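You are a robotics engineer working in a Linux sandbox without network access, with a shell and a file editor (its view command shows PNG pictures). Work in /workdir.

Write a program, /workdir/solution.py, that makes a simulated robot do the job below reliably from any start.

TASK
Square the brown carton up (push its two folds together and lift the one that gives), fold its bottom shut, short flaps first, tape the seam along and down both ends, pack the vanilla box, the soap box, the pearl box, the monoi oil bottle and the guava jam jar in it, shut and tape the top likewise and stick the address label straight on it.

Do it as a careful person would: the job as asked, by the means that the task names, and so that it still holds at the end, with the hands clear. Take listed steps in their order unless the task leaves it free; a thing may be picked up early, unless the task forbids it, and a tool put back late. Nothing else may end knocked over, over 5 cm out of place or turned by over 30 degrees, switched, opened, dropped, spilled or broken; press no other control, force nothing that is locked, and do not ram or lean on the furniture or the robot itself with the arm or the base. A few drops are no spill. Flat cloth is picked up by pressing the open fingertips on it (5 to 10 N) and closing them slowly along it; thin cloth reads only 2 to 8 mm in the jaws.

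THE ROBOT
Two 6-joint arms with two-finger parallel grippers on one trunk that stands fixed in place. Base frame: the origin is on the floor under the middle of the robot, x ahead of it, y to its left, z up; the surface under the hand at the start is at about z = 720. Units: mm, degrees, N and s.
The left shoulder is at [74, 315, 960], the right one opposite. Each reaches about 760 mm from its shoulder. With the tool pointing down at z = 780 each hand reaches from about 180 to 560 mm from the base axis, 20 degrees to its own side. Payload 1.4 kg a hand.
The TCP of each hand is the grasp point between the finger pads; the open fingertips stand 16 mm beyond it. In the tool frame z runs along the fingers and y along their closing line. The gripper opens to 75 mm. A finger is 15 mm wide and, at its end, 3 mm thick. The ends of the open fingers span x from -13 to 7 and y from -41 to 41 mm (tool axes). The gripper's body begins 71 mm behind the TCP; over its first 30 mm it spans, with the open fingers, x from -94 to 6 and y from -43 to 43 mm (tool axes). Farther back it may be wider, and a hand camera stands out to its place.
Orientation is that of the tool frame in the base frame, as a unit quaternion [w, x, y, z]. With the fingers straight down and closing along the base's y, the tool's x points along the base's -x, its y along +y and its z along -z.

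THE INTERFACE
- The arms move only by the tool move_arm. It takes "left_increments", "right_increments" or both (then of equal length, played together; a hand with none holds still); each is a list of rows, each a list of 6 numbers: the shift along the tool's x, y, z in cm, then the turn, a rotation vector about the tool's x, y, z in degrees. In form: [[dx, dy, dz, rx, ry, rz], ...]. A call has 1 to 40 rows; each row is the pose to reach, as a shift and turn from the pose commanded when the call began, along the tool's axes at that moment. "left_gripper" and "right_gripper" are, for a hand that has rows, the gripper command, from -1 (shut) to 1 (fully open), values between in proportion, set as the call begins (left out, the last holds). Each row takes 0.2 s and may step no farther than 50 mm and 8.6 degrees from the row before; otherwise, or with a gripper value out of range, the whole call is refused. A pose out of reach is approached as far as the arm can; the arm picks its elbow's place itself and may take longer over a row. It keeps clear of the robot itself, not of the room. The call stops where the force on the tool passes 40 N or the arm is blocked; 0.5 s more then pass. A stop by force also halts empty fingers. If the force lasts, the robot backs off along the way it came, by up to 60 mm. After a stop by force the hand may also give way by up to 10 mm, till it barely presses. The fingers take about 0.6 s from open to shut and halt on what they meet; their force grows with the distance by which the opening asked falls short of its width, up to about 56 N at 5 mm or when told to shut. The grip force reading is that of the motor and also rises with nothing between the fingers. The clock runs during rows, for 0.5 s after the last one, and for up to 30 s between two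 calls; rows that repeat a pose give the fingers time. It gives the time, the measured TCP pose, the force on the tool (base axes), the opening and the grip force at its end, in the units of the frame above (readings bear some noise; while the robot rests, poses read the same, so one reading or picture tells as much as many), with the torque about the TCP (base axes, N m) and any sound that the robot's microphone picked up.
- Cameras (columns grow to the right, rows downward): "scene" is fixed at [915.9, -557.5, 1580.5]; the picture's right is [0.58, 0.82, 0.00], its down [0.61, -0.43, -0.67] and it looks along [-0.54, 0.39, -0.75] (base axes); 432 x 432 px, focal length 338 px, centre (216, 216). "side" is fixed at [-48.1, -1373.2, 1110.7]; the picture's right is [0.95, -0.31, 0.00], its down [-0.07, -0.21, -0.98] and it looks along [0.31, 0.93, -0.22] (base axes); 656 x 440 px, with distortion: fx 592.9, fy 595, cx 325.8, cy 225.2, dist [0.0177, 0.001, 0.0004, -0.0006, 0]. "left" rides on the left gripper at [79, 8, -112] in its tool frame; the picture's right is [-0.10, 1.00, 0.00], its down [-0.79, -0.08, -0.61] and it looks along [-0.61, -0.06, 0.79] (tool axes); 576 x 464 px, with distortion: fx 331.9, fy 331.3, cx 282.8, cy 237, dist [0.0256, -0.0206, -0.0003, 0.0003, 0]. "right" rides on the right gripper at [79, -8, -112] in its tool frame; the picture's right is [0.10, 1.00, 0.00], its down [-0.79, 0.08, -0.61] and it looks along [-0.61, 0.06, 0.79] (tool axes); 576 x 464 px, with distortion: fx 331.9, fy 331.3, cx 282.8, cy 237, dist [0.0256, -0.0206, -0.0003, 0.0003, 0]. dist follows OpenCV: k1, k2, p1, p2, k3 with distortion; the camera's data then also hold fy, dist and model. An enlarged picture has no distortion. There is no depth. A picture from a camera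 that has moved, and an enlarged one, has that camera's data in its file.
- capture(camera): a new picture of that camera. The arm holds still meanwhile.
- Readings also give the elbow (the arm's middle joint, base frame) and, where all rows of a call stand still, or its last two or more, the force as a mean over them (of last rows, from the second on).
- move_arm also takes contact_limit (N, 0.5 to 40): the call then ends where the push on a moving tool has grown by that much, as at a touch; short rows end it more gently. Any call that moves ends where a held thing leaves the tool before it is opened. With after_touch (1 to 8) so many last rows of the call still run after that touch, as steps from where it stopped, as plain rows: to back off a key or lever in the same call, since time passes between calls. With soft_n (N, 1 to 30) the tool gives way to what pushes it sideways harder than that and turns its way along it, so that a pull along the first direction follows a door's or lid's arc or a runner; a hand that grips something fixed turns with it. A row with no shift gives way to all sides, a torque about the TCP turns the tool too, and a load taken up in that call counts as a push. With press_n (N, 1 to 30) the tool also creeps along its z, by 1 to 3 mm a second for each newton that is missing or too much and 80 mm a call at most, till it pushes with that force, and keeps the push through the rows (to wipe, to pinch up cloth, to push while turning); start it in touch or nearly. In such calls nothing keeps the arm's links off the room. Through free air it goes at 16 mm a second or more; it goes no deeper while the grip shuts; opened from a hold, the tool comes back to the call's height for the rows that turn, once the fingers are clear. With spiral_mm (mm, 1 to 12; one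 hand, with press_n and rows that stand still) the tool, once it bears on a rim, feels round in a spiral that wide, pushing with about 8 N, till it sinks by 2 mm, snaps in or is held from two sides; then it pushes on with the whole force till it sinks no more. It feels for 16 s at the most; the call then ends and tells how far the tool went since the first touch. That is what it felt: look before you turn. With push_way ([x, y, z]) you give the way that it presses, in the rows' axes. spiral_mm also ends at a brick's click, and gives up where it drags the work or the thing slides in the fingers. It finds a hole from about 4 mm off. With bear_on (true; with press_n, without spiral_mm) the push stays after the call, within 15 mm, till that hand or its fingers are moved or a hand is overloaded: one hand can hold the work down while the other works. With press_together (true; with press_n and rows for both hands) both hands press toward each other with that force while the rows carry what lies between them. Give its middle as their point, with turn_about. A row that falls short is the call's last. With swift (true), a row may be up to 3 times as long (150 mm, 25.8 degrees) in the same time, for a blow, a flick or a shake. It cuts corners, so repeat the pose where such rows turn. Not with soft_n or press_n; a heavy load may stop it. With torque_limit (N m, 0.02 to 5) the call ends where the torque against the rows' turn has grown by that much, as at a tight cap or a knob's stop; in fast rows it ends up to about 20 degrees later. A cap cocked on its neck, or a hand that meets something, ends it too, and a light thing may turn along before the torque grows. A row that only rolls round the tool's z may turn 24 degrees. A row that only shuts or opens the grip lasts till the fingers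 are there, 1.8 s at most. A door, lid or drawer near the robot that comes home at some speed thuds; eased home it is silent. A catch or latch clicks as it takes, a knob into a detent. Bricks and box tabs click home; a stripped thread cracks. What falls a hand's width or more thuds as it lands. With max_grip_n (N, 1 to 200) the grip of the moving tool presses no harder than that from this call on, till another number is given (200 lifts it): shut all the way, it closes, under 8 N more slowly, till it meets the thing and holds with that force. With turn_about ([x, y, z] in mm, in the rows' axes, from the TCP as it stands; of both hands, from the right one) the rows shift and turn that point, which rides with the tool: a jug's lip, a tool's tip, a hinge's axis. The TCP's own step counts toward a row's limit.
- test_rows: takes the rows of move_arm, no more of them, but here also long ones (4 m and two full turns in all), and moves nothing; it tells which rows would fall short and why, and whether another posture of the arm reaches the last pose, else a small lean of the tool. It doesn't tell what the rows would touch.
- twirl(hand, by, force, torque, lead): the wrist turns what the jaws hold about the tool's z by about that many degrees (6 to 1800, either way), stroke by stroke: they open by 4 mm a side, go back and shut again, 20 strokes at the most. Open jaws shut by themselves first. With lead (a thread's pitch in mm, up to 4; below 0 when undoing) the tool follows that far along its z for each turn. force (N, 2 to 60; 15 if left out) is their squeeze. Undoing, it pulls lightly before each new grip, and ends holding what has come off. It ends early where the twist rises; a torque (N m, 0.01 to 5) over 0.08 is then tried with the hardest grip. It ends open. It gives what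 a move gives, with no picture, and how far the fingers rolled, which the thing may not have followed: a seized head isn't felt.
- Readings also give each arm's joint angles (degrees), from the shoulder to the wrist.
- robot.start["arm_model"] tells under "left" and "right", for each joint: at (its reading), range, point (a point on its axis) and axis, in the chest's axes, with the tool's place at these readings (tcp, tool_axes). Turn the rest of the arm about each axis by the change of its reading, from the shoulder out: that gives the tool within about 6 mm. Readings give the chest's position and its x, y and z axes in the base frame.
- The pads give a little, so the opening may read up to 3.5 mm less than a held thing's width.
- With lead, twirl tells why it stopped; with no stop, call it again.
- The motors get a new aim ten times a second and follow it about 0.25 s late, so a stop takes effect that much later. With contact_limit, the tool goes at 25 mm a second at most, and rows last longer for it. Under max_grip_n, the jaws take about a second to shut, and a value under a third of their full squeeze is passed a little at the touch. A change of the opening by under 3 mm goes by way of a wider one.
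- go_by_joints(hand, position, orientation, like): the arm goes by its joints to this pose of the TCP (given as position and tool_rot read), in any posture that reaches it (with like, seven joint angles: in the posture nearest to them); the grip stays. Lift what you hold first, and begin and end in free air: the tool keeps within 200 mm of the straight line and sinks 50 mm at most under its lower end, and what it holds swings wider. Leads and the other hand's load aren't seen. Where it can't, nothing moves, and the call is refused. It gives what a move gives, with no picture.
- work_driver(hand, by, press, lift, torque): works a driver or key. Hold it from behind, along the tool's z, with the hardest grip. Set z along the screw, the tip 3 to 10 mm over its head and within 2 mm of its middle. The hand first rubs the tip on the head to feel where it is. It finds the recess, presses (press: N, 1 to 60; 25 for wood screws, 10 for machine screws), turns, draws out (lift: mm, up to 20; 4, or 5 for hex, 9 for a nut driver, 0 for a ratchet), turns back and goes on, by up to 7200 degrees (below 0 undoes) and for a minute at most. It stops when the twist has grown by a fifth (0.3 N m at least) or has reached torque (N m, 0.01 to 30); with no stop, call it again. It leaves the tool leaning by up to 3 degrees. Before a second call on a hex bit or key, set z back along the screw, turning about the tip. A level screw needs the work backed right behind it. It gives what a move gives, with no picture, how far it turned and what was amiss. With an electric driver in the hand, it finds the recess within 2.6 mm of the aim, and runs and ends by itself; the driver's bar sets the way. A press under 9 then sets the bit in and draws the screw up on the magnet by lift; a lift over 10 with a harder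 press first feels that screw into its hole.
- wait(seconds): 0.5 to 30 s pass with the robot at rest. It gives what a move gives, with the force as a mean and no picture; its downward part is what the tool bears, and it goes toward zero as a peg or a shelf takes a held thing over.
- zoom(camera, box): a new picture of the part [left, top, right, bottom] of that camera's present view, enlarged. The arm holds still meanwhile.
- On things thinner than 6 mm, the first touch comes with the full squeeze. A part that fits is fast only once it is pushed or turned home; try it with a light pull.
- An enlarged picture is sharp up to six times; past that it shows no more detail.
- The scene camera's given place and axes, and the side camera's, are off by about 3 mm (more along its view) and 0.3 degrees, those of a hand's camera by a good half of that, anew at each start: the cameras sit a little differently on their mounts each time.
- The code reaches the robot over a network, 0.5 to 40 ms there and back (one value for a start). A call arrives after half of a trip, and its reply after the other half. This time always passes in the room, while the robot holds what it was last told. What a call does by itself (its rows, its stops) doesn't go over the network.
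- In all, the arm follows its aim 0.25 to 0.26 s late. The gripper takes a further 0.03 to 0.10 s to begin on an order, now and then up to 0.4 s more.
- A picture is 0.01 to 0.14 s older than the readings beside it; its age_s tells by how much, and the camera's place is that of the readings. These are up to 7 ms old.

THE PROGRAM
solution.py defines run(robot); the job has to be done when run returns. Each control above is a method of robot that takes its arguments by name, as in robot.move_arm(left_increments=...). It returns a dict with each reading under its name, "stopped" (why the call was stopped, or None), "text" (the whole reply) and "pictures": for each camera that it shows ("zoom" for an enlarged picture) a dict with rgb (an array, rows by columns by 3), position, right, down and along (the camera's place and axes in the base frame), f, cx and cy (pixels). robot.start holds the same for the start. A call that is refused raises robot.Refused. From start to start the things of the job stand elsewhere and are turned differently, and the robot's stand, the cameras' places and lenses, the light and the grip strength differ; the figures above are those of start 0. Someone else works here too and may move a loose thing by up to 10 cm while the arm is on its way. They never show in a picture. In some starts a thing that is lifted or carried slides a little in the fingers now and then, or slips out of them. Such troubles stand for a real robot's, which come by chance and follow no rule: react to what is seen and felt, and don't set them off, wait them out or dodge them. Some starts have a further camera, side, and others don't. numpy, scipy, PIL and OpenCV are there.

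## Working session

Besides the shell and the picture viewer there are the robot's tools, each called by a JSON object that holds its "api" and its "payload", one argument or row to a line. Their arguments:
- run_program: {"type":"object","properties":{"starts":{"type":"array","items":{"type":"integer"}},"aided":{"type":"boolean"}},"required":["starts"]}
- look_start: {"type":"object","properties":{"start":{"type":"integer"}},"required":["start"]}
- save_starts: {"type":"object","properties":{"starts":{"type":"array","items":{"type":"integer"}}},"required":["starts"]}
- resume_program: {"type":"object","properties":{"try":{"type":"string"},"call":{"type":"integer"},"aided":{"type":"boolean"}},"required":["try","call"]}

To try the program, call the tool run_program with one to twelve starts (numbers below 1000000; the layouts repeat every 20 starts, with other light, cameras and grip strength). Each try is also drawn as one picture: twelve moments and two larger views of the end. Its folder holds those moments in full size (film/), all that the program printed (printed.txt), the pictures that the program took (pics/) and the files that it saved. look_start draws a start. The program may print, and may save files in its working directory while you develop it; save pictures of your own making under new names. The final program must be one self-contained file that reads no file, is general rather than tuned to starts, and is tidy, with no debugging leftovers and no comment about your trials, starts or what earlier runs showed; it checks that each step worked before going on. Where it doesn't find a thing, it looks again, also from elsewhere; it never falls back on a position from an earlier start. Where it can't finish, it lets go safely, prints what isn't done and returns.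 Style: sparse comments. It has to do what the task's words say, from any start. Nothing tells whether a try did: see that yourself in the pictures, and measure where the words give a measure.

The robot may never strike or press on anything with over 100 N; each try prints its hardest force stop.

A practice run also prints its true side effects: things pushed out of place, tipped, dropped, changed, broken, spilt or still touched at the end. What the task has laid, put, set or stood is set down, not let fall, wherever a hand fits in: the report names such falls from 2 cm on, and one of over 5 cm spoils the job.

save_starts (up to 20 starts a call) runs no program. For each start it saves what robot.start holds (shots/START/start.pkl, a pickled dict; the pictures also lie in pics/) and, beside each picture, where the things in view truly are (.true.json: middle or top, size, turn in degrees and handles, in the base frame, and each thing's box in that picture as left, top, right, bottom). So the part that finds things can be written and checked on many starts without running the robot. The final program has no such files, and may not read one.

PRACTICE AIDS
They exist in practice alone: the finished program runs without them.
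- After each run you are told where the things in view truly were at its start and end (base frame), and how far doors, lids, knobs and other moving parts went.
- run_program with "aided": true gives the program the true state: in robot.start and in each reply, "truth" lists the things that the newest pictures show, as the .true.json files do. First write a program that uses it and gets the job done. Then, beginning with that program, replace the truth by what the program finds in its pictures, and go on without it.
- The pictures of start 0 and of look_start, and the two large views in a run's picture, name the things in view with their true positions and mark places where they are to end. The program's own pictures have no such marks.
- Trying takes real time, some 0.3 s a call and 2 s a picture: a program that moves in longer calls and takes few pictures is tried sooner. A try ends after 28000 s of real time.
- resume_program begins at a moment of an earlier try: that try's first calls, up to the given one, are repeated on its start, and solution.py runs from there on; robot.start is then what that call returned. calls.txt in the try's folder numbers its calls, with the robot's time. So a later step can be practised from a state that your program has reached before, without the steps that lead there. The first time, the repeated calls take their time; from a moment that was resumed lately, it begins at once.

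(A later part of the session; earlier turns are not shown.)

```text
truly, at the end (base frame, mm): brown carton middle [447.0, -139.0, 777.0], turned -171.0 degrees; vanilla box middle [377.0, -17.0, 740.0], turned -170.0 degrees; brown carton inside top [433.0, -53.0, 728.0], turned -171.0 degrees; soap box middle [498.0, -3.0, 741.0], turned 8.0 degrees; pearl box middle [510.0, -69.0, 745.0], turned -169.0 degrees; monoi oil bottle middle [427.0, -99.0, 762.0], turned 21.0 degrees; guava jam jar middle [440.0, -54.0, 756.0], turned -98.0 degrees; address label middle [439.0, -17.0, 836.0], turned -81.0 degrees; blue tape gun middle [513.0, -302.0, 749.0], turned 5.0 degrees
truly, parts that move: brown carton left bottom flap turns from 90 (shut) to 0 (open) degrees: 0 at the start, 0 to 146.6 on the way, 89.7 at the end; brown carton left wall turns from 90 (shut) to 0 (open) degrees: 2 at the start, 2 to 93.5 on the way, 88 at the end; brown carton front bottom flap turns from 90 (shut) to 0 (open) degrees: 0 at the start, -2.9 to 90.3 on the way, 90 at the end; brown carton right bottom flap turns from 90 (shut) to 0 (open) degrees: -0 at the start, -0 to 146.4 on the way, 89.7 at the end; brown carton left top flap turns from 90 (shut) to 0 (open) degrees: 0 at the start, 0 to 140.3 on the way, 90 at the end; brown carton back bottom flap turns from 90 (shut) to 0 (open) degrees: 0 at the start, 0 to 90.3 on the way, 90 at the end; brown carton right wall turns from 90 (shut) to 0 (open) degrees: 2 at the start, 2 to 135 on the way, 88 at the end; brown carton front top flap turns from 90 (shut) to 0 (open) degrees: 0 at the start, -1.4 to 90.3 on the way, 90.2 at the end

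start 88: the program ran to its end; ended at 1112 s after 625 calls; force stops 1, the hardest at 40 N; side effects: none; picture: runs/078_start88/film.png
truly, at the start (base frame, mm): brown carton middle [493.0, 56.0, 722.0], turned -88.0 degrees; vanilla box middle [610.0, -491.0, 733.0], turned -177.0 degrees; brown carton inside top [443.0, 54.0, 808.0], turned -88.0 degrees; soap box middle [657.0, 409.0, 734.0], turned -17.0 degrees; pearl box middle [477.0, 435.0, 737.0], turned -83.0 degrees; monoi oil bottle middle [482.0, 234.0, 759.0], turned 141.0 degrees; guava jam jar middle [554.0, 322.0, 753.0], turned 82.0 degrees; address label middle [758.0, 367.0, 795.0], turned -92.0 degrees; brown carton back bottom flap middle [401.0, -117.0, 732.0], turned to 0.0 degrees (shut 90.0, open 0.0); brown carton front bottom flap middle [394.0, 52.0, 722.0], turned to 0.0 degrees (shut 90.0, open 0.0); brown carton right bottom flap middle [406.0, -152.0, 725.0], turned to -0.0 degrees (shut 90.0, open 0.0); brown carton left bottom flap middle [396.0, 88.0, 729.0], turned to 0.0 degrees (shut 90.0, open 0.0); brown carton back wall middle [500.0, -113.0, 732.0], turned to 178.0 degrees (shut 90.0, open 0.0); brown carton left wall middle [491.0, 92.0, 729.0], turned to 2.0 degrees (shut 90.0, open 0.0); brown carton back top flap middle [599.0, -109.0, 732.0], turned to 0.0 degrees (shut 90.0, open 0.0); brown carton front top flap middle [592.0, 61.0, 722.0], turned to 0.0 degrees (shut 90.0, open 0.0)
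truly, at the end (base frame, mm): brown carton middle [477.0, -188.0, 777.0], turned 179.0 degrees; vanilla box middle [432.0, -52.0, 740.0], turned -1.0 degrees; brown carton inside top [479.0, -101.0, 728.0], turned 179.0 degrees; soap box middle [545.0, -68.0, 741.0], turned -5.0 degrees; pearl box middle [542.0, -137.0, 745.0], turned -94.0 degrees; monoi oil bottle middle [466.0, -145.0, 762.0], turned -139.0 degrees; guava jam jar middle [487.0, -104.0, 756.0], turned 77.0 degrees; address label middle [476.0, -61.0, 835.0], turned -91.0 degrees; brown carton front top flap middle [478.0, -145.0, 833.0], turned to 90.1 degrees (shut 90.0, open 0.0); brown carton right top flap middle [397.0, -98.0, 829.0], turned to 90.0 degrees (shut 90.0, open 0.0)
truly, parts that move: brown carton back bottom flap turns from 90 (shut) to 0 (open) degrees: 0 at the start, -2.7 to 90.3 on the way, 90 at the end; brown carton front bottom flap turns from 90 (shut) to 0 (open) degrees: 0 at the start, -3.2 to 90.3 on the way, 90 at the end; brown carton right bottom flap turns from 90 (shut) to 0 (open) degrees: -0 at the start, -0 to 147.4 on the way, 89.7 at the end; brown carton left bottom flap turns from 90 (shut) to 0 (open) degrees: 0 at the start, 0 to 145.7 on the way, 89.7 at the end; brown carton back wall turns from 90 (shut) to 0 (open) degrees: 178 at the start, 45 to 178 on the way, 92.2 at the end; brown carton left wall turns from 90 (shut) to 0 (open) degrees: 2 at the start, 2 to 93.5 on the way, 87.8 at the end; brown carton back top flap turns from 90 (shut) to 0 (open) degrees: 0 at the start, -1.9 to 90.3 on the way, 90.3 at the end; brown carton front top flap turns from 90 (shut) to 0 (open) degrees: 0 at the start, -1.4 to 90.3 on the way, 90.1 at the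 end

start 89: the program ran to its end; ended at 1007 s after 540 calls; force stops 0; side effects: none; picture: runs/078_start89/film.png
truly, at the start (base frame, mm): brown carton middle [396.0, 164.0, 722.0], turned -67.0 degrees; vanilla box middle [377.0, -466.0, 733.0], turned -153.0 degrees; brown carton inside top [350.0, 145.0, 808.0], turned -67.0 degrees; soap box middle [425.0, 373.0, 734.0], turned 24.0 degrees; pearl box middle [290.0, 401.0, 737.0], turned 171.0 degrees; monoi oil bottle middle [286.0, 559.0, 759.0], turned -2.0 degrees; guava jam jar middle [440.0, 555.0, 753.0], turned 145.0 degrees; address label middle [549.0, 437.0, 795.0], turned -90.0 degrees; brown carton back bottom flap middle [370.0, -31.0, 732.0], turned to 0.0 degrees (shut 90.0, open 0.0); brown carton right bottom flap middle [387.0, -62.0, 725.0], turned to -0.0 degrees (shut 90.0, open 0.0); brown carton front bottom flap middle [305.0, 126.0, 722.0], turned to 0.0 degrees (shut 90.0, open 0.0); brown carton left bottom flap middle [295.0, 160.0, 729.0], turned to 0.0 degrees (shut 90.0, open 0.0); brown carton back wall middle [461.0, 7.0, 732.0], turned to 178.0 degrees (shut 90.0, open 0.0); brown carton right wall middle [475.0, -26.0, 725.0], turned to 2.0 degrees (shut 90.0, open 0.0); brown carton left wall middle [382.0, 196.0, 729.0], turned to 2.0 degrees (shut 90.0, open 0.0); brown carton back top flap middle [553.0, 45.0, 732.0], turned to 0.0 degrees (shut 90.0, open 0.0)
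truly, at the end (base frame, mm): brown carton middle [409.0, 5.0, 861.0], turned -167.0 degrees; vanilla box middle [377.0, -466.0, 733.0], turned -153.0 degrees; brown carton inside top [428.0, -79.0, 911.0], turned -167.0 degrees; soap box middle [425.0, 373.0, 734.0], turned 24.0 degrees; pearl box middle [290.0, 401.0, 737.0], turned 171.0 degrees; monoi oil bottle middle [286.0, 559.0, 759.0], turned -2.0 degrees; guava jam jar middle [440.0, 555.0, 753.0], turned 145.0 degrees; address label middle [549.0, 437.0, 795.0], turned -90.0 degrees; brown carton back wall middle [442.0, -165.0, 861.0], turned to 92.2 degrees (shut 90.0, open 0.0); brown carton right wall middle [307.0, -107.0, 861.0], turned to 87.8 degrees (shut 90.0, open 0.0); brown carton right bottom flap middle [349.0, -99.0, 913.0], turned to 90.0 degrees (shut 90.0, open 0.0); brown carton back bottom flap middle [432.0, -123.0, 917.0], turned to 90.2 degrees (shut 90.0, open 0.0); blue tape gun middle [439.0, -240.0, 749.0], turned 10.0 degrees; label feeder middle [575.0, 437.0, 757.0], turned -90.0 degrees; red tea towel middle [405.0, -769.0, 744.0]; brown carton back top flap middle [442.0, -165.0, 763.0], turned to 0.3 degrees (shut 90.0, open 0.0)
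truly, parts that move: brown carton back bottom flap turns from 90 (shut) to 0 (open) degrees: 0 at the start, 0 to 90.3 on the way, 90.2 at the end; brown carton right bottom flap turns from 90 (shut) to 0 (open) degrees: -0 at the start, -0 to 144.9 on the way, 90 at the end; brown carton front bottom flap turns from 90 (shut) to 0 (open) degrees: 0 at the start, -2.7 to 90.3 on the way, 90.3 at the end; brown carton left bottom flap turns from 90 (shut) to 0 (open) degrees: 0 at the start, 0 to 149.4 on the way, 90.6 at the end; brown carton back wall turns from 90 (shut) to 0 (open) degrees: 178 at the start, 45 to 178 on the way, 92.2 at the end; brown carton right wall turns from 90 (shut) to 0 (open) degrees: 2 at the start, 2 to 135 on the way, 87.8 at the end; brown carton left wall turns from 90 (shut) to 0 (open) degrees: 2 at the start, 2 to 93.5 on the way, 87.8 at the end; brown carton back top flap turns from 90 (shut) to 0 (open) degrees: 0 at the start, -0.1 to 2.9 on the way, 0.3 at the end
                         ~~~~~~~~~~~~~~~~^^^^^^^
  File "solution.py", line 2179, in seal
    raise Trouble("the seam is not taped from end to end")
sol.Trouble: the seam is not taped from end to end

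start 92: the program ran to its end; ended at 1070 s after 594 calls; force stops 0; side effects: none; picture: runs/078_start92/film.png
truly, at the start (base frame, mm): brown carton middle [526.0, 164.0, 722.0], turned -86.0 degrees; vanilla box middle [695.0, -404.0, 733.0], turned -11.0 degrees; brown carton inside top [476.0, 161.0, 808.0], turned -86.0 degrees; soap box middle [402.0, 373.0, 734.0], turned -72.0 degrees; pearl box middle [525.0, 455.0, 737.0], turned -62.0 degrees; monoi oil bottle middle [633.0, 560.0, 759.0], turned 39.0 degrees; guava jam jar middle [458.0, 541.0, 753.0], turned 1.0 degrees; address label middle [666.0, 385.0, 795.0], turned -82.0 degrees; brown carton back bottom flap middle [438.0, -12.0, 732.0], turned to 0.0 degrees (shut 90.0, open 0.0); brown carton right bottom flap middle [445.0, -47.0, 725.0], turned to -0.0 degrees (shut 90.0, open 0.0); brown carton front bottom flap middle [427.0, 158.0, 722.0], turned to 0.0 degrees (shut 90.0, open 0.0); brown carton left bottom flap middle [429.0, 193.0, 729.0], turned to 0.0 degrees (shut 90.0, open 0.0); brown carton back wall middle [537.0, -5.0, 732.0], turned to 178.0 degrees (shut 90.0, open 0.0); brown carton left wall middle [524.0, 199.0, 729.0], turned to 2.0 degrees (shut 90.0, open 0.0); brown carton back top flap middle [636.0, 1.0, 732.0], turned to 0.0 degrees (shut 90.0, open 0.0)
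truly, at the end (base frame, mm): brown carton middle [467.0, -183.0, 777.0], turned -178.0 degrees; vanilla box middle [414.0, -52.0, 740.0], turned -177.0 degrees; soap box middle [539.0, -53.0, 741.0], turned 2.0 degrees; pearl box middle [542.0, -121.0, 745.0], turned -89.0 degrees; monoi oil bottle middle [456.0, -139.0, 762.0], turned -10.0 degrees; guava jam jar middle [470.0, -98.0, 756.0], turned -28.0 degrees; address label middle [456.0, -62.0, 835.0], turned -88.0 degrees; brown carton right top flap middle [381.0, -98.0, 829.0], turned to 90.0 degrees (shut 90.0, open 0.0); brown carton front top flap middle [465.0, -139.0, 833.0], turned to 90.1 degrees (shut 90.0, open 0.0)
truly, parts that move: brown carton back bottom flap turns from 90 (shut) to 0 (open) degrees: 0 at the start, 0 to 90.3 on the way, 90 at the end; brown carton right bottom flap turns from 90 (shut) to 0 (open) degrees: -0 at the start, -0 to 146 on the way, 89.7 at the end; brown carton front bottom flap turns from 90 (shut) to 0 (open) degrees: 0 at the start, -2.6 to 90.3 on the way, 90 at the end; brown carton left bottom flap turns from 90 (shut) to 0 (open) degrees: 0 at the start, 0 to 145.2 on the way, 89.7 at the end; brown carton back wall turns from 90 (shut) to 0 (open) degrees: 178 at the start, 45 to 178 on the way, 92.2 at the end; brown carton left wall turns from 90 (shut) to 0 (open) degrees: 2 at the start, 2 to 135 on the way, 87.8 at the end; brown carton back top flap turns from 90 (shut) to 0 (open) degrees: 0 at the start, -0.6 to 90.3 on the way, 90.3 at the end; brown carton front top flap turns from 90 (shut) to 0 (open) degrees: 0 at the start, -1.5 to 90.3 on the way, 90.1 at the end

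start 94: the program ran to its end; ended at 1147 s after 640 calls; force stops 1, the hardest at 40 N; side effects: none; picture: runs/078_start94/film.png
truly, at the start (base frame, mm): brown carton middle [405.0, 135.0, 722.0], turned -90.0 degrees; vanilla box middle [443.0, -448.0, 733.0], turned -175.0 degrees; brown carton inside top [355.0, 135.0, 808.0], turned -90.0 degrees; soap box middle [390.0, 370.0, 734.0], turned 161.0 degrees; pearl box middle [384.0, 453.0, 737.0], turned 45.0 degrees; monoi oil bottle middle [288.0, 351.0, 759.0], turned -175.0 degrees; guava jam jar middle [378.0, 536.0, 753.0], turned 124.0 degrees; address label middle [565.0, 395.0, 795.0], turned -90.0 degrees; blue tape gun middle [424.0, -271.0, 749.0], turned 10.0 degrees; brown carton right bottom flap middle [310.0, -70.0, 725.0], turned to -0.0 degrees (shut 90.0, open 0.0); brown carton right wall middle [405.0, -70.0, 725.0], turned to 2.0 degrees (shut 90.0, open 0.0); brown carton back bottom flap middle [306.0, -35.0, 732.0], turned to 0.0 degrees (shut 90.0, open 0.0); brown carton back wall middle [405.0, -35.0, 732.0], turned to 178.0 degrees (shut 90.0, open 0.0); brown carton right top flap middle [500.0, -70.0, 725.0], turned to -0.0 degrees (shut 90.0, open 0.0); brown carton back top flap middle [504.0, -35.0, 732.0], turned to 0.0 degrees (shut 90.0, open 0.0)
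truly, at the end (base frame, mm): brown carton middle [445.0, -172.0, 777.0], turned -172.0 degrees; vanilla box middle [388.0, -47.0, 740.0], turned 8.0 degrees; brown carton inside top [433.0, -87.0, 728.0], turned -172.0 degrees; soap box middle [494.0, -38.0, 741.0], turned -172.0 degrees; pearl box middle [507.0, -104.0, 745.0], turned -171.0 degrees; monoi oil bottle middle [431.0, -130.0, 762.0], turned 180.0 degrees; guava jam jar middle [442.0, -87.0, 756.0], turned 95.0 degrees; address label middle [427.0, -59.0, 835.0], turned -87.0 degrees; blue tape gun middle [419.0, -267.0, 749.0], turned 10.0 degrees; red tea towel middle [405.0, -769.0, 744.0]; brown carton right top flap middle [352.0, -97.0, 828.0], turned to 90.9 degrees (shut 90.0, open 0.0); brown carton front top flap middle [439.0, -130.0, 833.0], turned to 90.1 degrees (shut 90.0, open 0.0); brown carton right wall middle [309.0, -104.0, 777.0], turned to 88.1 degrees (shut 90.0, open 0.0)
truly, parts that move: brown carton right bottom flap turns from 90 (shut) to 0 (open) degrees: -0 at the start, -0 to 149.5 on the way, 89.7 at the end; brown carton right wall turns from 90 (shut) to 0 (open) degrees: 2 at the start, 2 to 135 on the way, 88.1 at the end; brown carton back bottom flap turns from 90 (shut) to 0 (open) degrees: 0 at the start, 0 to 90.3 on the way, 90 at the end; brown carton back wall turns from 90 (shut) to 0 (open) degrees: 178 at the start, 45 to 178 on the way, 91.9 at the end; brown carton right top flap turns from 90 (shut) to 0 (open) degrees: -0 at the start, -0 to 149.5 on the way, 90.9 at the end; brown carton back top flap turns from 90 (shut) to 0 (open) degrees: 0 at the start, -1 to 90.3 on the way, 90.3 at the end; brown carton front bottom flap turns from 90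 (shut) to 0 (open) degrees: 0 at the start, -3.2 to 90.3 on the way, 90 at the end; brown carton left bottom flap turns from 90 (shut) to 0 (open) degrees: 0 at the start, 0 to 146.9 on the way, 89.7 at the end

start 95: the program ran to its end; ended at 1078 s after 608 calls; force stops 1, the hardest at 40 N; side effects: none; picture: runs/078_start95/film.png
truly, at the start (base frame, mm): brown carton middle [347.0, 112.0, 722.0], turned -82.0 degrees; vanilla box middle [510.0, -451.0, 733.0], turned -13.0 degrees; brown carton inside top [298.0, 105.0, 808.0], turned -82.0 degrees; soap box middle [366.0, 527.0, 734.0], turned -6.0 degrees; pearl box middle [442.0, 397.0, 737.0], turned 23.0 degrees; monoi oil bottle middle [514.0, 269.0, 759.0], turned 136.0 degrees; guava jam jar middle [309.0, 413.0, 753.0], turned 110.0 degrees; address label middle [588.0, 422.0, 795.0], turned -82.0 degrees; brown carton back bottom flap middle [274.0, -70.0, 732.0], turned to 0.0 degrees (shut 90.0, open 0.0); brown carton front bottom flap middle [249.0, 98.0, 722.0], turned to 0.0 degrees (shut 90.0, open 0.0); brown carton left bottom flap middle [248.0, 133.0, 729.0], turned to 0.0 degrees (shut 90.0, open 0.0); brown carton back wall middle [372.0, -56.0, 732.0], turned to 178.0 degrees (shut 90.0, open 0.0); brown carton left wall middle [342.0, 147.0, 729.0], turned to 2.0 degrees (shut 90.0, open 0.0); brown carton back top flap middle [469.0, -42.0, 732.0], turned to 0.0 degrees (shut 90.0, open 0.0); brown carton front top flap middle [445.0, 126.0, 722.0], turned to 0.0 degrees (shut 90.0, open 0.0); brown carton left top flap middle [436.0, 161.0, 729.0], turned to 0.0 degrees (shut 90.0, open 0.0)
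truly, at the end (base frame, mm): brown carton middle [386.0, -49.0, 777.0], turned 166.0 degrees; vanilla box middle [375.0, 91.0, 740.0], turned 166.0 degrees; brown carton inside top [408.0, 35.0, 728.0], turned 166.0 degrees; soap box middle [488.0, 55.0, 741.0], turned -15.0 degrees; pearl box middle [467.0, -8.0, 745.0], turned -14.0 degrees; monoi oil bottle middle [388.0, -2.0, 762.0], turned 175.0 degrees; guava jam jar middle [421.0, 35.0, 758.0], turned 70.0 degrees; address label middle [417.0, 74.0, 835.0], turned -104.0 degrees; blue tape gun middle [443.0, -250.0, 749.0], turned 7.0 degrees; red tea towel middle [405.0, -769.0, 744.0]
truly, parts that move: brown carton back bottom flap turns from 90 (shut) to 0 (open) degrees: 0 at the start, 0 to 90.3 on the way, 90 at the end; brown carton front bottom flap turns from 90 (shut) to 0 (open) degrees: 0 at the start, -2.7 to 90.3 on the way, 90 at the end; brown carton left bottom flap turns from 90 (shut) to 0 (open) degrees: 0 at the start, 0 to 149.3 on the way, 89.7 at the end; brown carton back wall turns from 90 (shut) to 0 (open) degrees: 178 at the start, 45 to 178 on the way, 92.3 at the end; brown carton left wall turns from 90 (shut) to 0 (open) degrees: 2 at the start, 2 to 135 on the way, 87.7 at the end; brown carton back top flap turns from 90 (shut) to 0 (open) degrees: 0 at the start, -1.3 to 90.3 on the way, 90.3 at the end; brown carton front top flap turns from 90 (shut) to 0 (open) degrees: 0 at the start, -1.5 to 90.3 on the way, 90.1 at the end; brown carton left top flap turns from 90 (shut) to 0 (open) degrees: 0 at the start, 0 to 140.3 on the way, 90.1 at the end
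```

```bash
cd /workdir
sed -n '/== 5 seal/,$p' runs/078_start80/log.txt | grep -v "settle\|fold_long\|heard: rip\|choose" | cut -c1-150 | head -120
```

```text
== 5 seal
m141 t276 arrive/travel r e-1,0,-1 F-2,1,0  
m142 t279 arrive/travel l e-1,-1,0 F-3,2,-1  
  SAW v45 91 legs [ 424.7 -105.2    4.6] w92 0,90,0,90 0,0,1,1 off 1 
m146 t281 crease_long/come_to_flaps l e0,0,-1 F1,0,0 r e-1,1,-2 F2,0,0  
m149 t284 crease_long/come_to_flaps l e-1,2,-1 F0,1,-1 r e1,-1,3 F1,-1,0  bbf=-1
m157 t293 seal/crease_long l e-4,0,-8 F1,-2,10 L88 r e0,-1,1 F1,0,0  brow=420,-14,861,-175,90 fbf=90
m166 t323 seal/crease_long l e0,0,-3 F2,-2,1 r e1,0,4 F-1,1,-1  bbf=53 fbf=53
m167 t325 arrive/travel r e-1,1,-2 F3,0,0  
  find tape gun [ 420.8 -374.7   10.2] 0.56 v[46]
m169 t327 take_gun/pick r e0,1,0 F-1,0,1  
m170 t328 take_gun/pick r e-1,1,0 F-1,1,2  
  grip right 22.1
m174 t333 take_gun/pick r e-2,1,-1 F0,1,-6 w22  blue=426,-371,790,10,0
m175 t334 take_gun/pick r e-1,0,-2 F-1,0,-6 w22  blue=427,-372,849,10,0
m176 t336 arrive/travel l e-4,4,-2 F0,2,-1  
m178 t347 arrive/travel r e1,2,-5 F1,0,-4 w22 T[148,6,63 b1] R[144,2,66] 
  SAW v48 96/96 legs [ 423.3 -101.7    4.3] w92 53,89,53,90 0,0,2,0 off 3 
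  GUN v49 q0.37 T[147,6,63 b1] R[147,6,63]
m182 t351 tape/roll r e0,0,-4 F-3,1,-6 w22 T[149,-2,18 b2] R[150,-1,20] 
m185 t354 tape/shut_long l e-1,3,0 F1,0,1 T[152,1,19 b1] R[151,2,20] 
m188 t357 tape/shut_long l e1,0,5 F0,0,0 T[152,1,19 b1] R[151,2,20] 
m189 t358 tape/shut_long l e-3,2,-7 F-1,0,5 T[152,1,19 b1] R[151,2,20] bbf=70 fbf=65
m190 t359 tape/shut_long l e-5,6,-14 F0,0,9 T[152,1,19 b1] R[151,2,20] bbf=89 fbf=85
m191 t360 tape/shut_long l e-4,4,-5 F0,0,14 L86 T[152,1,19 b1] R[151,2,20] fbf=89
m192 t363 tape/roll l e-4,4,-5 F0,0,14 L86 r e3,0,-8 F7,0,-4 w22 T[138,1,-52 b1] R[139,0,-50] 
m193 t364 tape/roll l e4,7,-6 F0,1,10 L81 r e-2,2,-6 F5,0,-5 w22 T[140,4,-49 b1] R[128,3,-48] brow=414,-15,861,-176,90
m194 t366 tape/roll l e4,7,-6 F-1,0,12 L81 r e0,0,-8 F6,-1,-4 w22 T[139,2,-14 b1] R[127,2,-13] 
m195 t368 tape/roll l e2,4,-6 F0,1,12 L87 r e-2,-1,-5 F2,0,-4 w22 T[111,1,14 b1] R[108,1,13] 
m196 t369 tape/roll l e2,4,-6 F0,1,12 L87 r e-3,-1,1 F1,0,-2 w22 T[117,1,13 b1] R[113,1,13] 
m197 t370 tape/roll l e1,4,-7 F0,1,12 L87 r e-2,-1,-2 F1,0,6 w22 T[114,1,12 b1] R[111,0,9] 
m198 t372 tape/roll l e2,4,-6 F0,-1,12 L86 r e-3,1,-3 F0,0,4 w22 T[74,4,12 b1] R[67,2,8] 
m199 t374 seal/tape l e0,-1,-1 F0,-2,1 T[74,6,12 b0] R[67,3,8] ftf=2
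m200 t377 home/travel l e1,2,-1 F0,-1,-2 T[71,6,12 b0] R[66,3,8] 
m201 t381 tape/roll r e-4,0,-2 F1,0,5 w22 T[-66,1,13 b1] R[-71,1,8] 
m202 t385 tape/travel l e-2,1,0 F-3,2,-1 T[-66,3,13 b0] R[-71,2,8] 
m203 t387 seal/tape l e-2,0,2 F1,0,2 T[-66,3,13 b0] R[-71,1,8] 
m204 t389 tape/roll l e-6,3,-8 F0,1,13 L85 r e0,0,-4 F1,0,2 w22 T[-94,-1,13 b1] R[-98,-1,8] 
m205 t390 tape/roll l e-6,3,-8 F0,0,12 L85 r e0,0,-4 F1,0,1 w22 T[-108,-2,13 b1] R[-112,-3,8] 
m206 t391 tape/roll l e-6,3,-8 F-1,2,12 L85 r e0,0,-4 F2,0,2 w22 T[-108,-2,13 b1] R[-112,-2,8] 
m207 t395 tape/roll l e-6,3,-8 F-1,0,13 L85 r e-1,0,-2 F1,-1,-3 w22 T[-143,-2,-12 b1] R[-145,0,-17] 
m208 t396 tape/roll l e-6,3,-8 F-2,1,13 L85 r e0,0,-4 F0,0,-5 w22 T[-135,-1,-15 b1] R[-137,0,-20] 
m209 t397 tape/roll l e-23,-2,-7 F-1,0,12 r e5,0,-3 F-3,-1,-5 w22 T[-132,5,-12 b1] R[-130,-4,-16] brow=414,-19,861,-174,90
m210 t399 tape/roll l e-23,-2,-7 F-1,1,12 r e3,0,-5 F-3,-1,-2 w22 T[-132,2,-49 b2] R[-130,-6,-54] 
  ! 401.6 ['heard: snap']
m211 t401 tape/roll l e-24,-2,-8 F0,0,13 r e4,-2,-7 F-6,-1,-5 w22 T[-138,9,-52 b3] R[-127,-8,-55] brow=418,-21,861,-171,90
m212 t405 tape/roll l e-16,1,-8 F-1,0,14 L83 r e2,0,-5 F0,1,-6 w22 T[-176,16,33 b2] R[-166,-1,31] 
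m213 t406 seal l e0,-1,0 F-2,1,-1 T[-175,16,33 b2] R[-166,-2,31] 
m214 t414 arrive/travel r e-2,-1,-1 F-1,-1,-3 w22  blue=417,-370,847,10,0
m215 t415 return_gun/put r e-1,-1,0 F1,0,-2 w22  blue=419,-371,768,10,1
m216 t417 put/lower r e-5,-2,3 F-2,0,8 w22  blue=416,-372,749,10,1
m218 t420 return_gun/put r e-1,-1,-1 F0,0,-2  
m219 t422 home/travel r e1,0,0 F-2,2,-3  
m220 t427 home/travel l e0,0,0 F0,0,1  
  SAW v50 92 legs [ 427.8 -108.3    8.5] w92 90,90,90,90 0,0,2,0 off 13 
m222 t429 arrive/travel r e-1,1,0 F0,0,0  
m225 t432 arrive/travel r e-1,-1,1 F1,1,1  
  find tape gun [ 413.  -374.8   10.4] 0.53 v[53]
m227 t434 take_gun/pick r e-1,0,0 F1,-2,2  
m228 t435 take_gun/pick r e-1,0,0 F0,-1,1  
  grip right 21.8
m230 t438 take_gun/pick r e1,0,-1 F1,0,-5 w21  blue=418,-373,789,10,0
m231 t439 take_gun/pick r e6,-2,4 F0,-1,-2 w27  blue=419,-374,814,12,34
m232 t447 arrive/travel r e0,0,-1 F1,-1,-4 w21 T[150,105,97 b-32] R[146,-4,71] 
m233 t451 arrive/travel l e-1,0,1 F-1,4,-2 T[150,105,97 b-32] R[147,-4,71] 
  SAW v55 92/92 legs [ 428.1 -107.5    8.8] w92 87,90,88,90 0,0,2,0 off 1 
  GUN v56 q0.01 T[150,105,97 b-32] R[147,-30,61]
m238 t464 arrive/travel r e23,-8,17 F1,-1,3 w21  blue=432,-383,823,7,34
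m240 t465 arrive/travel r e23,-9,17 F1,1,2 w21  
m241 t467 fetch_gun/put r e43,-14,23 F-1,-1,3 w21  blue=463,-386,769,9,11
m244 t470 put/lower r e4,-2,14 F-3,-3,22 w21  blue=426,-373,749,10,0
  ! 471.3 ['stopped in row 1 (right hand): the force on the tool passed its limit at 40 N (the readings are from after the stop); the commanded pose i
m246 t473 fetch_gun/put r e-2,0,-2 F0,1,-2  
m247 t474 arrive/travel r e-3,0,-2 F2,0,1  
  find tape gun [ 423.1 -376.1   10.2] 0.56 v[57]
m249 t475 take_gun/pick r e-4,1,-2 F1,0,0  
m251 t477 take_gun/pick r e1,0,0 F0,-1,1  
  grip right 21.9
m253 t480 take_gun/pick r e4,-1,1 F1,0,-5 w21  blue=430,-374,790,10,0
m254 t481 take_gun/pick r e2,0,0 F-1,0,-6 w21  blue=428,-374,848,10,0
m255 t482 arrive/travel l e0,-2,2 F0,-1,1  
  ! 486.4 ['heard: thud', 'stopped in row 15 (right hand): the held thing left the tool; the commanded pose is now the measured one']
m257 t490 home/travel l e1,0,-2 F2,1,2  vani=469,-604,733,152,0
m259 t493 find_fallen_gun/find_dropped r e1,3,-3 F0,1,-1  
m260 t495 arrive/travel r e-1,-1,0 F0,1,-1  
  find tape gun [ 540.  -503.9  -88.9] 0.34 v[58, 59]
m263 t502 arrive/travel r e2,-1,2 F-6,1,0  blue=521,-515,749,-51,0 guid=780,-430,722,-6,0
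  find tape gun [ 551.4 -504.  -108.3] 0.35 v[60]
  find tape gun [ 523.9 -571.3   36.9] 0.37 v[60, 61]
m266 t512 arrive/travel r e-1,-1,2 F-4,4,-1  red=405,-869,744,0,0
  find tape gun [ 528.8 -573.6   43.8] 0.50 v[62]
m268 t514 take_gun/pick r e-2,0,1 F-3,2,0  
m271 t517 take_gun/pick r e1,0,17 F-1,-1,12  vani=470,-604,739,152,6
  grip right 0.0
m274 t521 take_gun/pick r e-6,7,-29 F3,-4,0  vani=463,-623,733,171,0
m275 t524 arrive/travel r e-10,10,-7 F-1,1,0  
  find tape gun [ 530.5 -574.5   47.4] 0.54 v[63]
m277 t526 take_gun/pick r e-8,7,-4 F3,-2,0  
m280 t529 take_gun/pick r e-14,12,18 F-4,1,12  
  grip right 0.3
  ! 532.0 ['stopped in row 1 (right hand): the force on the tool passed its limit at 40 N (the readings are from after the stop); the commanded pose i
m283 t533 take_gun/pick r e-15,13,-11 F2,0,0  vani=461,-631,733,162,0
m284 t536 arrive/travel r e-14,13,-4 F-1,1,1  
m286 t539 arrive/travel r e-16,17,-14 F3,-4,0  
  find tape gun [ 529.9 -569.2   37.9] 0.50 v[64]
m288 t541 take_gun/pick r e-3,1,-9 F2,-2,0  
m291 t544 take_gun/pick r e1,0,10 F-2,2,2  
  grip right 0.0
m296 t551 take_gun/pick r e-3,-1,-23 F1,-1,1  
m297 t554 arrive/travel r e-2,2,-7 F4,-5,0  
  find tape gun [ 531.  -573.1   45.2] 0.52 v[65]
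m299 t555 take_gun/pick r e-1,0,9 F-1,0,0  
m302 t558 take_gun/pick r e0,2,8 F0,0,3  
  grip right 0.0
m307 t564 take_gun/pick r e-10,6,-34 F-1,1,-1  
m308 t567 arrive/travel r e-13,10,-11 F0,0,-2  
m310 t570 arrive/travel r e-12,9,-7 F0,0,-1  
  find tape gun [ 537.  -574.2   51.5] 0.52 v[66]
m312 t572 take_gun/pick r e-21,17,-2 F-1,1,1  
m315 t575 take_gun/pick r e-27,21,-5 F0,1,5  
```

```bash
cd /workdir; sed -n '/== 5 seal/,$p' runs/078_start89/log.txt | grep -v "settle\|fold_long\|choose\|travel\|pick" | cut -c1-150 | head -62;  sed -n '/== 5 seal/,$p' runs/078_start89/log.txt | grep "SAW" | cut -c1-120
```

```text
== 5 seal
  SAW v45 81 legs [409.1 -76.2   4.8] w92 -1,91,1,87 0,0,-1,1 off 0 
m146 t285 crease_long/come_to_flaps l e2,2,-1 F-1,2,1 r e0,-2,-2 F3,0,1  
m149 t287 crease_long/come_to_flaps l e1,-1,1 F-2,2,-1 r e-2,1,-1 F0,0,0  
m157 t296 seal/crease_long l e0,7,-5 F0,0,12 L84 r e0,0,-2 F0,-1,-1  brow=408,11,861,-176,90 fbf=90 rbf=90
m166 t327 seal/crease_long l e1,-2,2 F2,-1,0 r e-1,3,1 F-4,0,-2  bbf=53 fbf=53
  find tape gun [ 447.2 -239.2   12.1] 0.55 v[46]
  grip right 22.0
  SAW v48 96/97 legs [410.8 -76.8   3.6] w92 53,91,52,87 1,0,0,0 off 8 
  GUN v49 q0.38 T[143,13,83 b0] R[138,13,84]
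m183 t354 tape/roll r e-2,1,4 F1,0,-1 w22 T[156,4,26 b0] R[151,2,28] 
m186 t357 tape/shut_long l e3,1,-1 F0,3,-1 T[159,-1,24 b0] R[154,-3,26] 
m188 t359 tape/shut_long l e-1,0,3 F0,0,1 T[158,-1,24 b0] R[154,-3,26] 
m189 t360 tape/shut_long l e-3,0,-5 F0,-2,6 T[159,-2,25 b0] R[154,-3,26] bbf=69 fbf=66
m190 t362 tape/shut_long l e-6,4,-10 F0,-1,9 T[159,-3,25 b0] R[154,-3,27] bbf=87 fbf=83
m191 t363 tape/shut_long l e-3,2,-4 F0,2,14 T[159,-3,25 b0] R[154,-3,27] bbf=90 fbf=90
m192 t365 tape/roll l e-3,2,-4 F0,0,12 r e4,0,-6 F3,0,-4 w22 T[141,0,-52 b0] R[136,-1,-48] 
  ! 366.9 ['heard: rip']
m193 t366 tape/roll l e3,4,-4 F-2,1,13 r e2,2,-6 F10,0,-3 w22 T[140,0,-51 b0] R[133,2,-48] 
  ! 368.4 ['heard: rip']
m194 t368 tape/roll l e3,4,-4 F-1,0,12 r e2,-2,-5 F7,0,-3 w22 T[141,-4,-14 b0] R[132,-2,-11] 
m195 t370 tape/roll l e1,3,-4 F0,1,13 L80 r e1,-2,-3 F2,0,-4 w22 T[116,-4,15 b0] R[112,-3,16] 
m196 t371 tape/roll l e1,3,-4 F1,0,14 L80 r e1,-2,2 F1,0,-3 w22 T[118,-3,13 b0] R[112,-2,13] 
  ! 373.0 ['heard: rip']
m197 t373 tape/roll l e0,3,-4 F0,0,12 L80 r e1,-1,-1 F3,-1,7 w22 T[115,-3,12 b0] R[110,-2,10] 
  ! 374.2 ['heard: rip']
m198 t374 tape/roll l e1,3,-4 F-1,0,13 r e-1,0,-2 F2,1,3 w22 T[79,0,12 b0] R[73,-1,10] 
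m199 t376 seal/tape l e0,-1,-2 F-1,-2,1 T[79,0,12 b0] R[73,-1,10] 
  ! 383.7 ['heard: rip, rip, rip']
m201 t383 tape/roll r e0,-2,0 F2,0,4 w22 T[-58,-5,13 b0] R[-64,-3,11] 
m203 t392 seal/tape l e2,-1,3 F0,0,1 T[-57,-5,13 b0] R[-64,-3,11] 
  ! 394.4 ['heard: rip']
m204 t394 tape/roll l e0,1,-5 F2,0,14 L86 r e4,-2,-1 F2,-1,3 w22 T[-86,-9,13 b1] R[-93,-7,11] 
  ! 395.6 ['heard: rip']
m205 t395 tape/roll l e0,1,-5 F1,0,15 L86 r e6,-3,-2 F2,0,2 w22 T[-102,-10,13 b1] R[-109,-9,12] 
m206 t396 tape/roll l e0,1,-5 F1,-1,15 L86 r e5,-1,-2 F2,0,1 w22 T[-104,-9,14 b1] R[-112,-7,11] 
m207 t399 tape/roll l e0,1,-5 F2,0,15 L86 r e2,-2,3 F0,-1,-4 w22 T[-137,-4,-8 b-1] R[-142,-3,-7] 
m208 t400 tape/roll l e0,1,-5 F2,0,14 L86 r e1,0,-3 F-1,1,-5 w22 T[-133,0,-13 b-1] R[-138,-1,-16] 
  ! 401.6 ['heard: rip']
m209 t401 tape/roll l e-2,0,-5 F5,0,14 L91 r e3,-1,-2 F-5,1,-6 w22 T[-132,-2,-13 b-1] R[-134,-4,-14] 
  ! 403.5 ['heard: rip']
m210 t403 tape/roll l e-2,0,-5 F4,0,14 L91 r e3,-2,0 F-3,-1,-3 w22 T[-133,-5,-51 b0] R[-134,-7,-50] 
  ! 405.9 ['heard: snap']
m211 t405 tape/roll l e-18,-5,-5 F0,0,14 L84 r e6,-2,-3 F-8,0,-5 w22 T[-139,1,-51 b1] R[-132,-8,-49] brow=412,9,861,-174,90
m212 t409 tape/roll l e-9,-1,-5 F-2,0,13 L84 r e3,-1,2 F0,2,-6 w22 T[-168,5,40 b0] R[-162,-2,42] ftf=3
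m213 t410 seal l e1,-1,4 F-5,2,-2 T[-165,4,40 b0] R[-162,-2,42] 
m215 t420 return_gun/put r e-2,-2,3 F1,0,-3 w22  blue=442,-241,770,11,1
m218 t423 put/lower r e-2,-3,2 F-2,1,9 w22  blue=443,-241,749,10,0
m220 t427 return_gun/put r e1,1,-2 F1,0,-1  
  SAW v50 82 legs [416.6 -78.2   6.2] w92 90,90,90,90 0,0,0,0 off 7 
  find tape gun [ 450.9 -239.    12.1] 0.51 v[53]
  grip right 21.6
  SAW v55 97/97 legs [415.3 -76.9   6.3] w92 87,90,87,90 0,-1,0,0 off 2 
  GUN v56 q0.26 T[144,-1,74 b-7] R[146,1,66]
m243 t467 tape/roll r e-1,1,0 F-2,0,-4 w21 T[150,-1,31 b-7] R[150,1,24] 
m246 t470 tape/shut_long l e2,3,1 F0,-1,1 T[150,3,30 b-8] R[151,2,21] 
m249 t473 tape/shut_long l e0,0,0 F0,0,0 T[150,3,30 b-8] R[152,1,21] 
m250 t474 tape/shut_long l e1,-1,4 F1,-1,1 T[150,3,30 b-8] R[152,1,21] 
m251 t476 tape/shut_long l e0,0,4 F1,-1,0 T[150,2,30 b-8] R[152,1,21] 
m252 t477 tape/shut_long l e-4,2,-4 F0,0,13 L86 T[150,4,30 b-8] R[152,1,21] 
m253 t480 tape/roll l e-3,2,-4 F-1,-1,13 L86 r e4,0,-10 F8,0,-3 w21 T[140,1,-45 b-7] R[140,0,-52] 
  ! 481.2 ['heard: rip']
  SAW v45 81 legs [409.1 -76.2   4.8] w92 -1,91,1,87 0,0,-1,1 off 0 
  SAW v48 96/97 legs [410.8 -76.8   3.6] w92 53,91,52,87 1,0,0,0 off 8 
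  SAW v50 82 legs [416.6 -78.2   6.2] w92 90,90,90,90 0,0,0,0 off 7 
  SAW v55 97/97 legs [415.3 -76.9   6.3] w92 87,90,87,90 0,-1,0,0 off 2 
  SAW v57 85 legs [411.  -78.8   6.7] w92 90,90,90,90 0,0,0,0 off 1 
  SAW v62 98/98 legs [409.1 -76.    7.2] w92 88,90,88,90 -2,-1,0,0 off 3 
  SAW v64 85 legs [411.4 -80.4   8.7] w92 90,90,90,90 0,0,0,0 off 6 
  SAW v69 97/97 legs [410.1 -79.2   8.7] w92 87,90,87,90 0,-1,0,0 off 2 
  SAW v71 84 legs [415.8 -80.    9.5] w92 90,90,90,90 0,0,0,0 off 7 
  SAW v76 97/97 legs [414.6 -78.9   9.6] w92 87,90,87,90 0,-1,0,0 off 2 
  SAW v78 85 legs [423.4 -79.6  11.1] w92 90,90,90,90 1,0,0,0 off 9 
  SAW v83 96/96 legs [421.5 -77.6  11.3] w92 86,90,87,90 -1,-1,0,0 off 3 
  SAW v85 83 legs [425.8 -81.3  12.7] w92 90,90,90,90 1,0,0,0 off 10 
```

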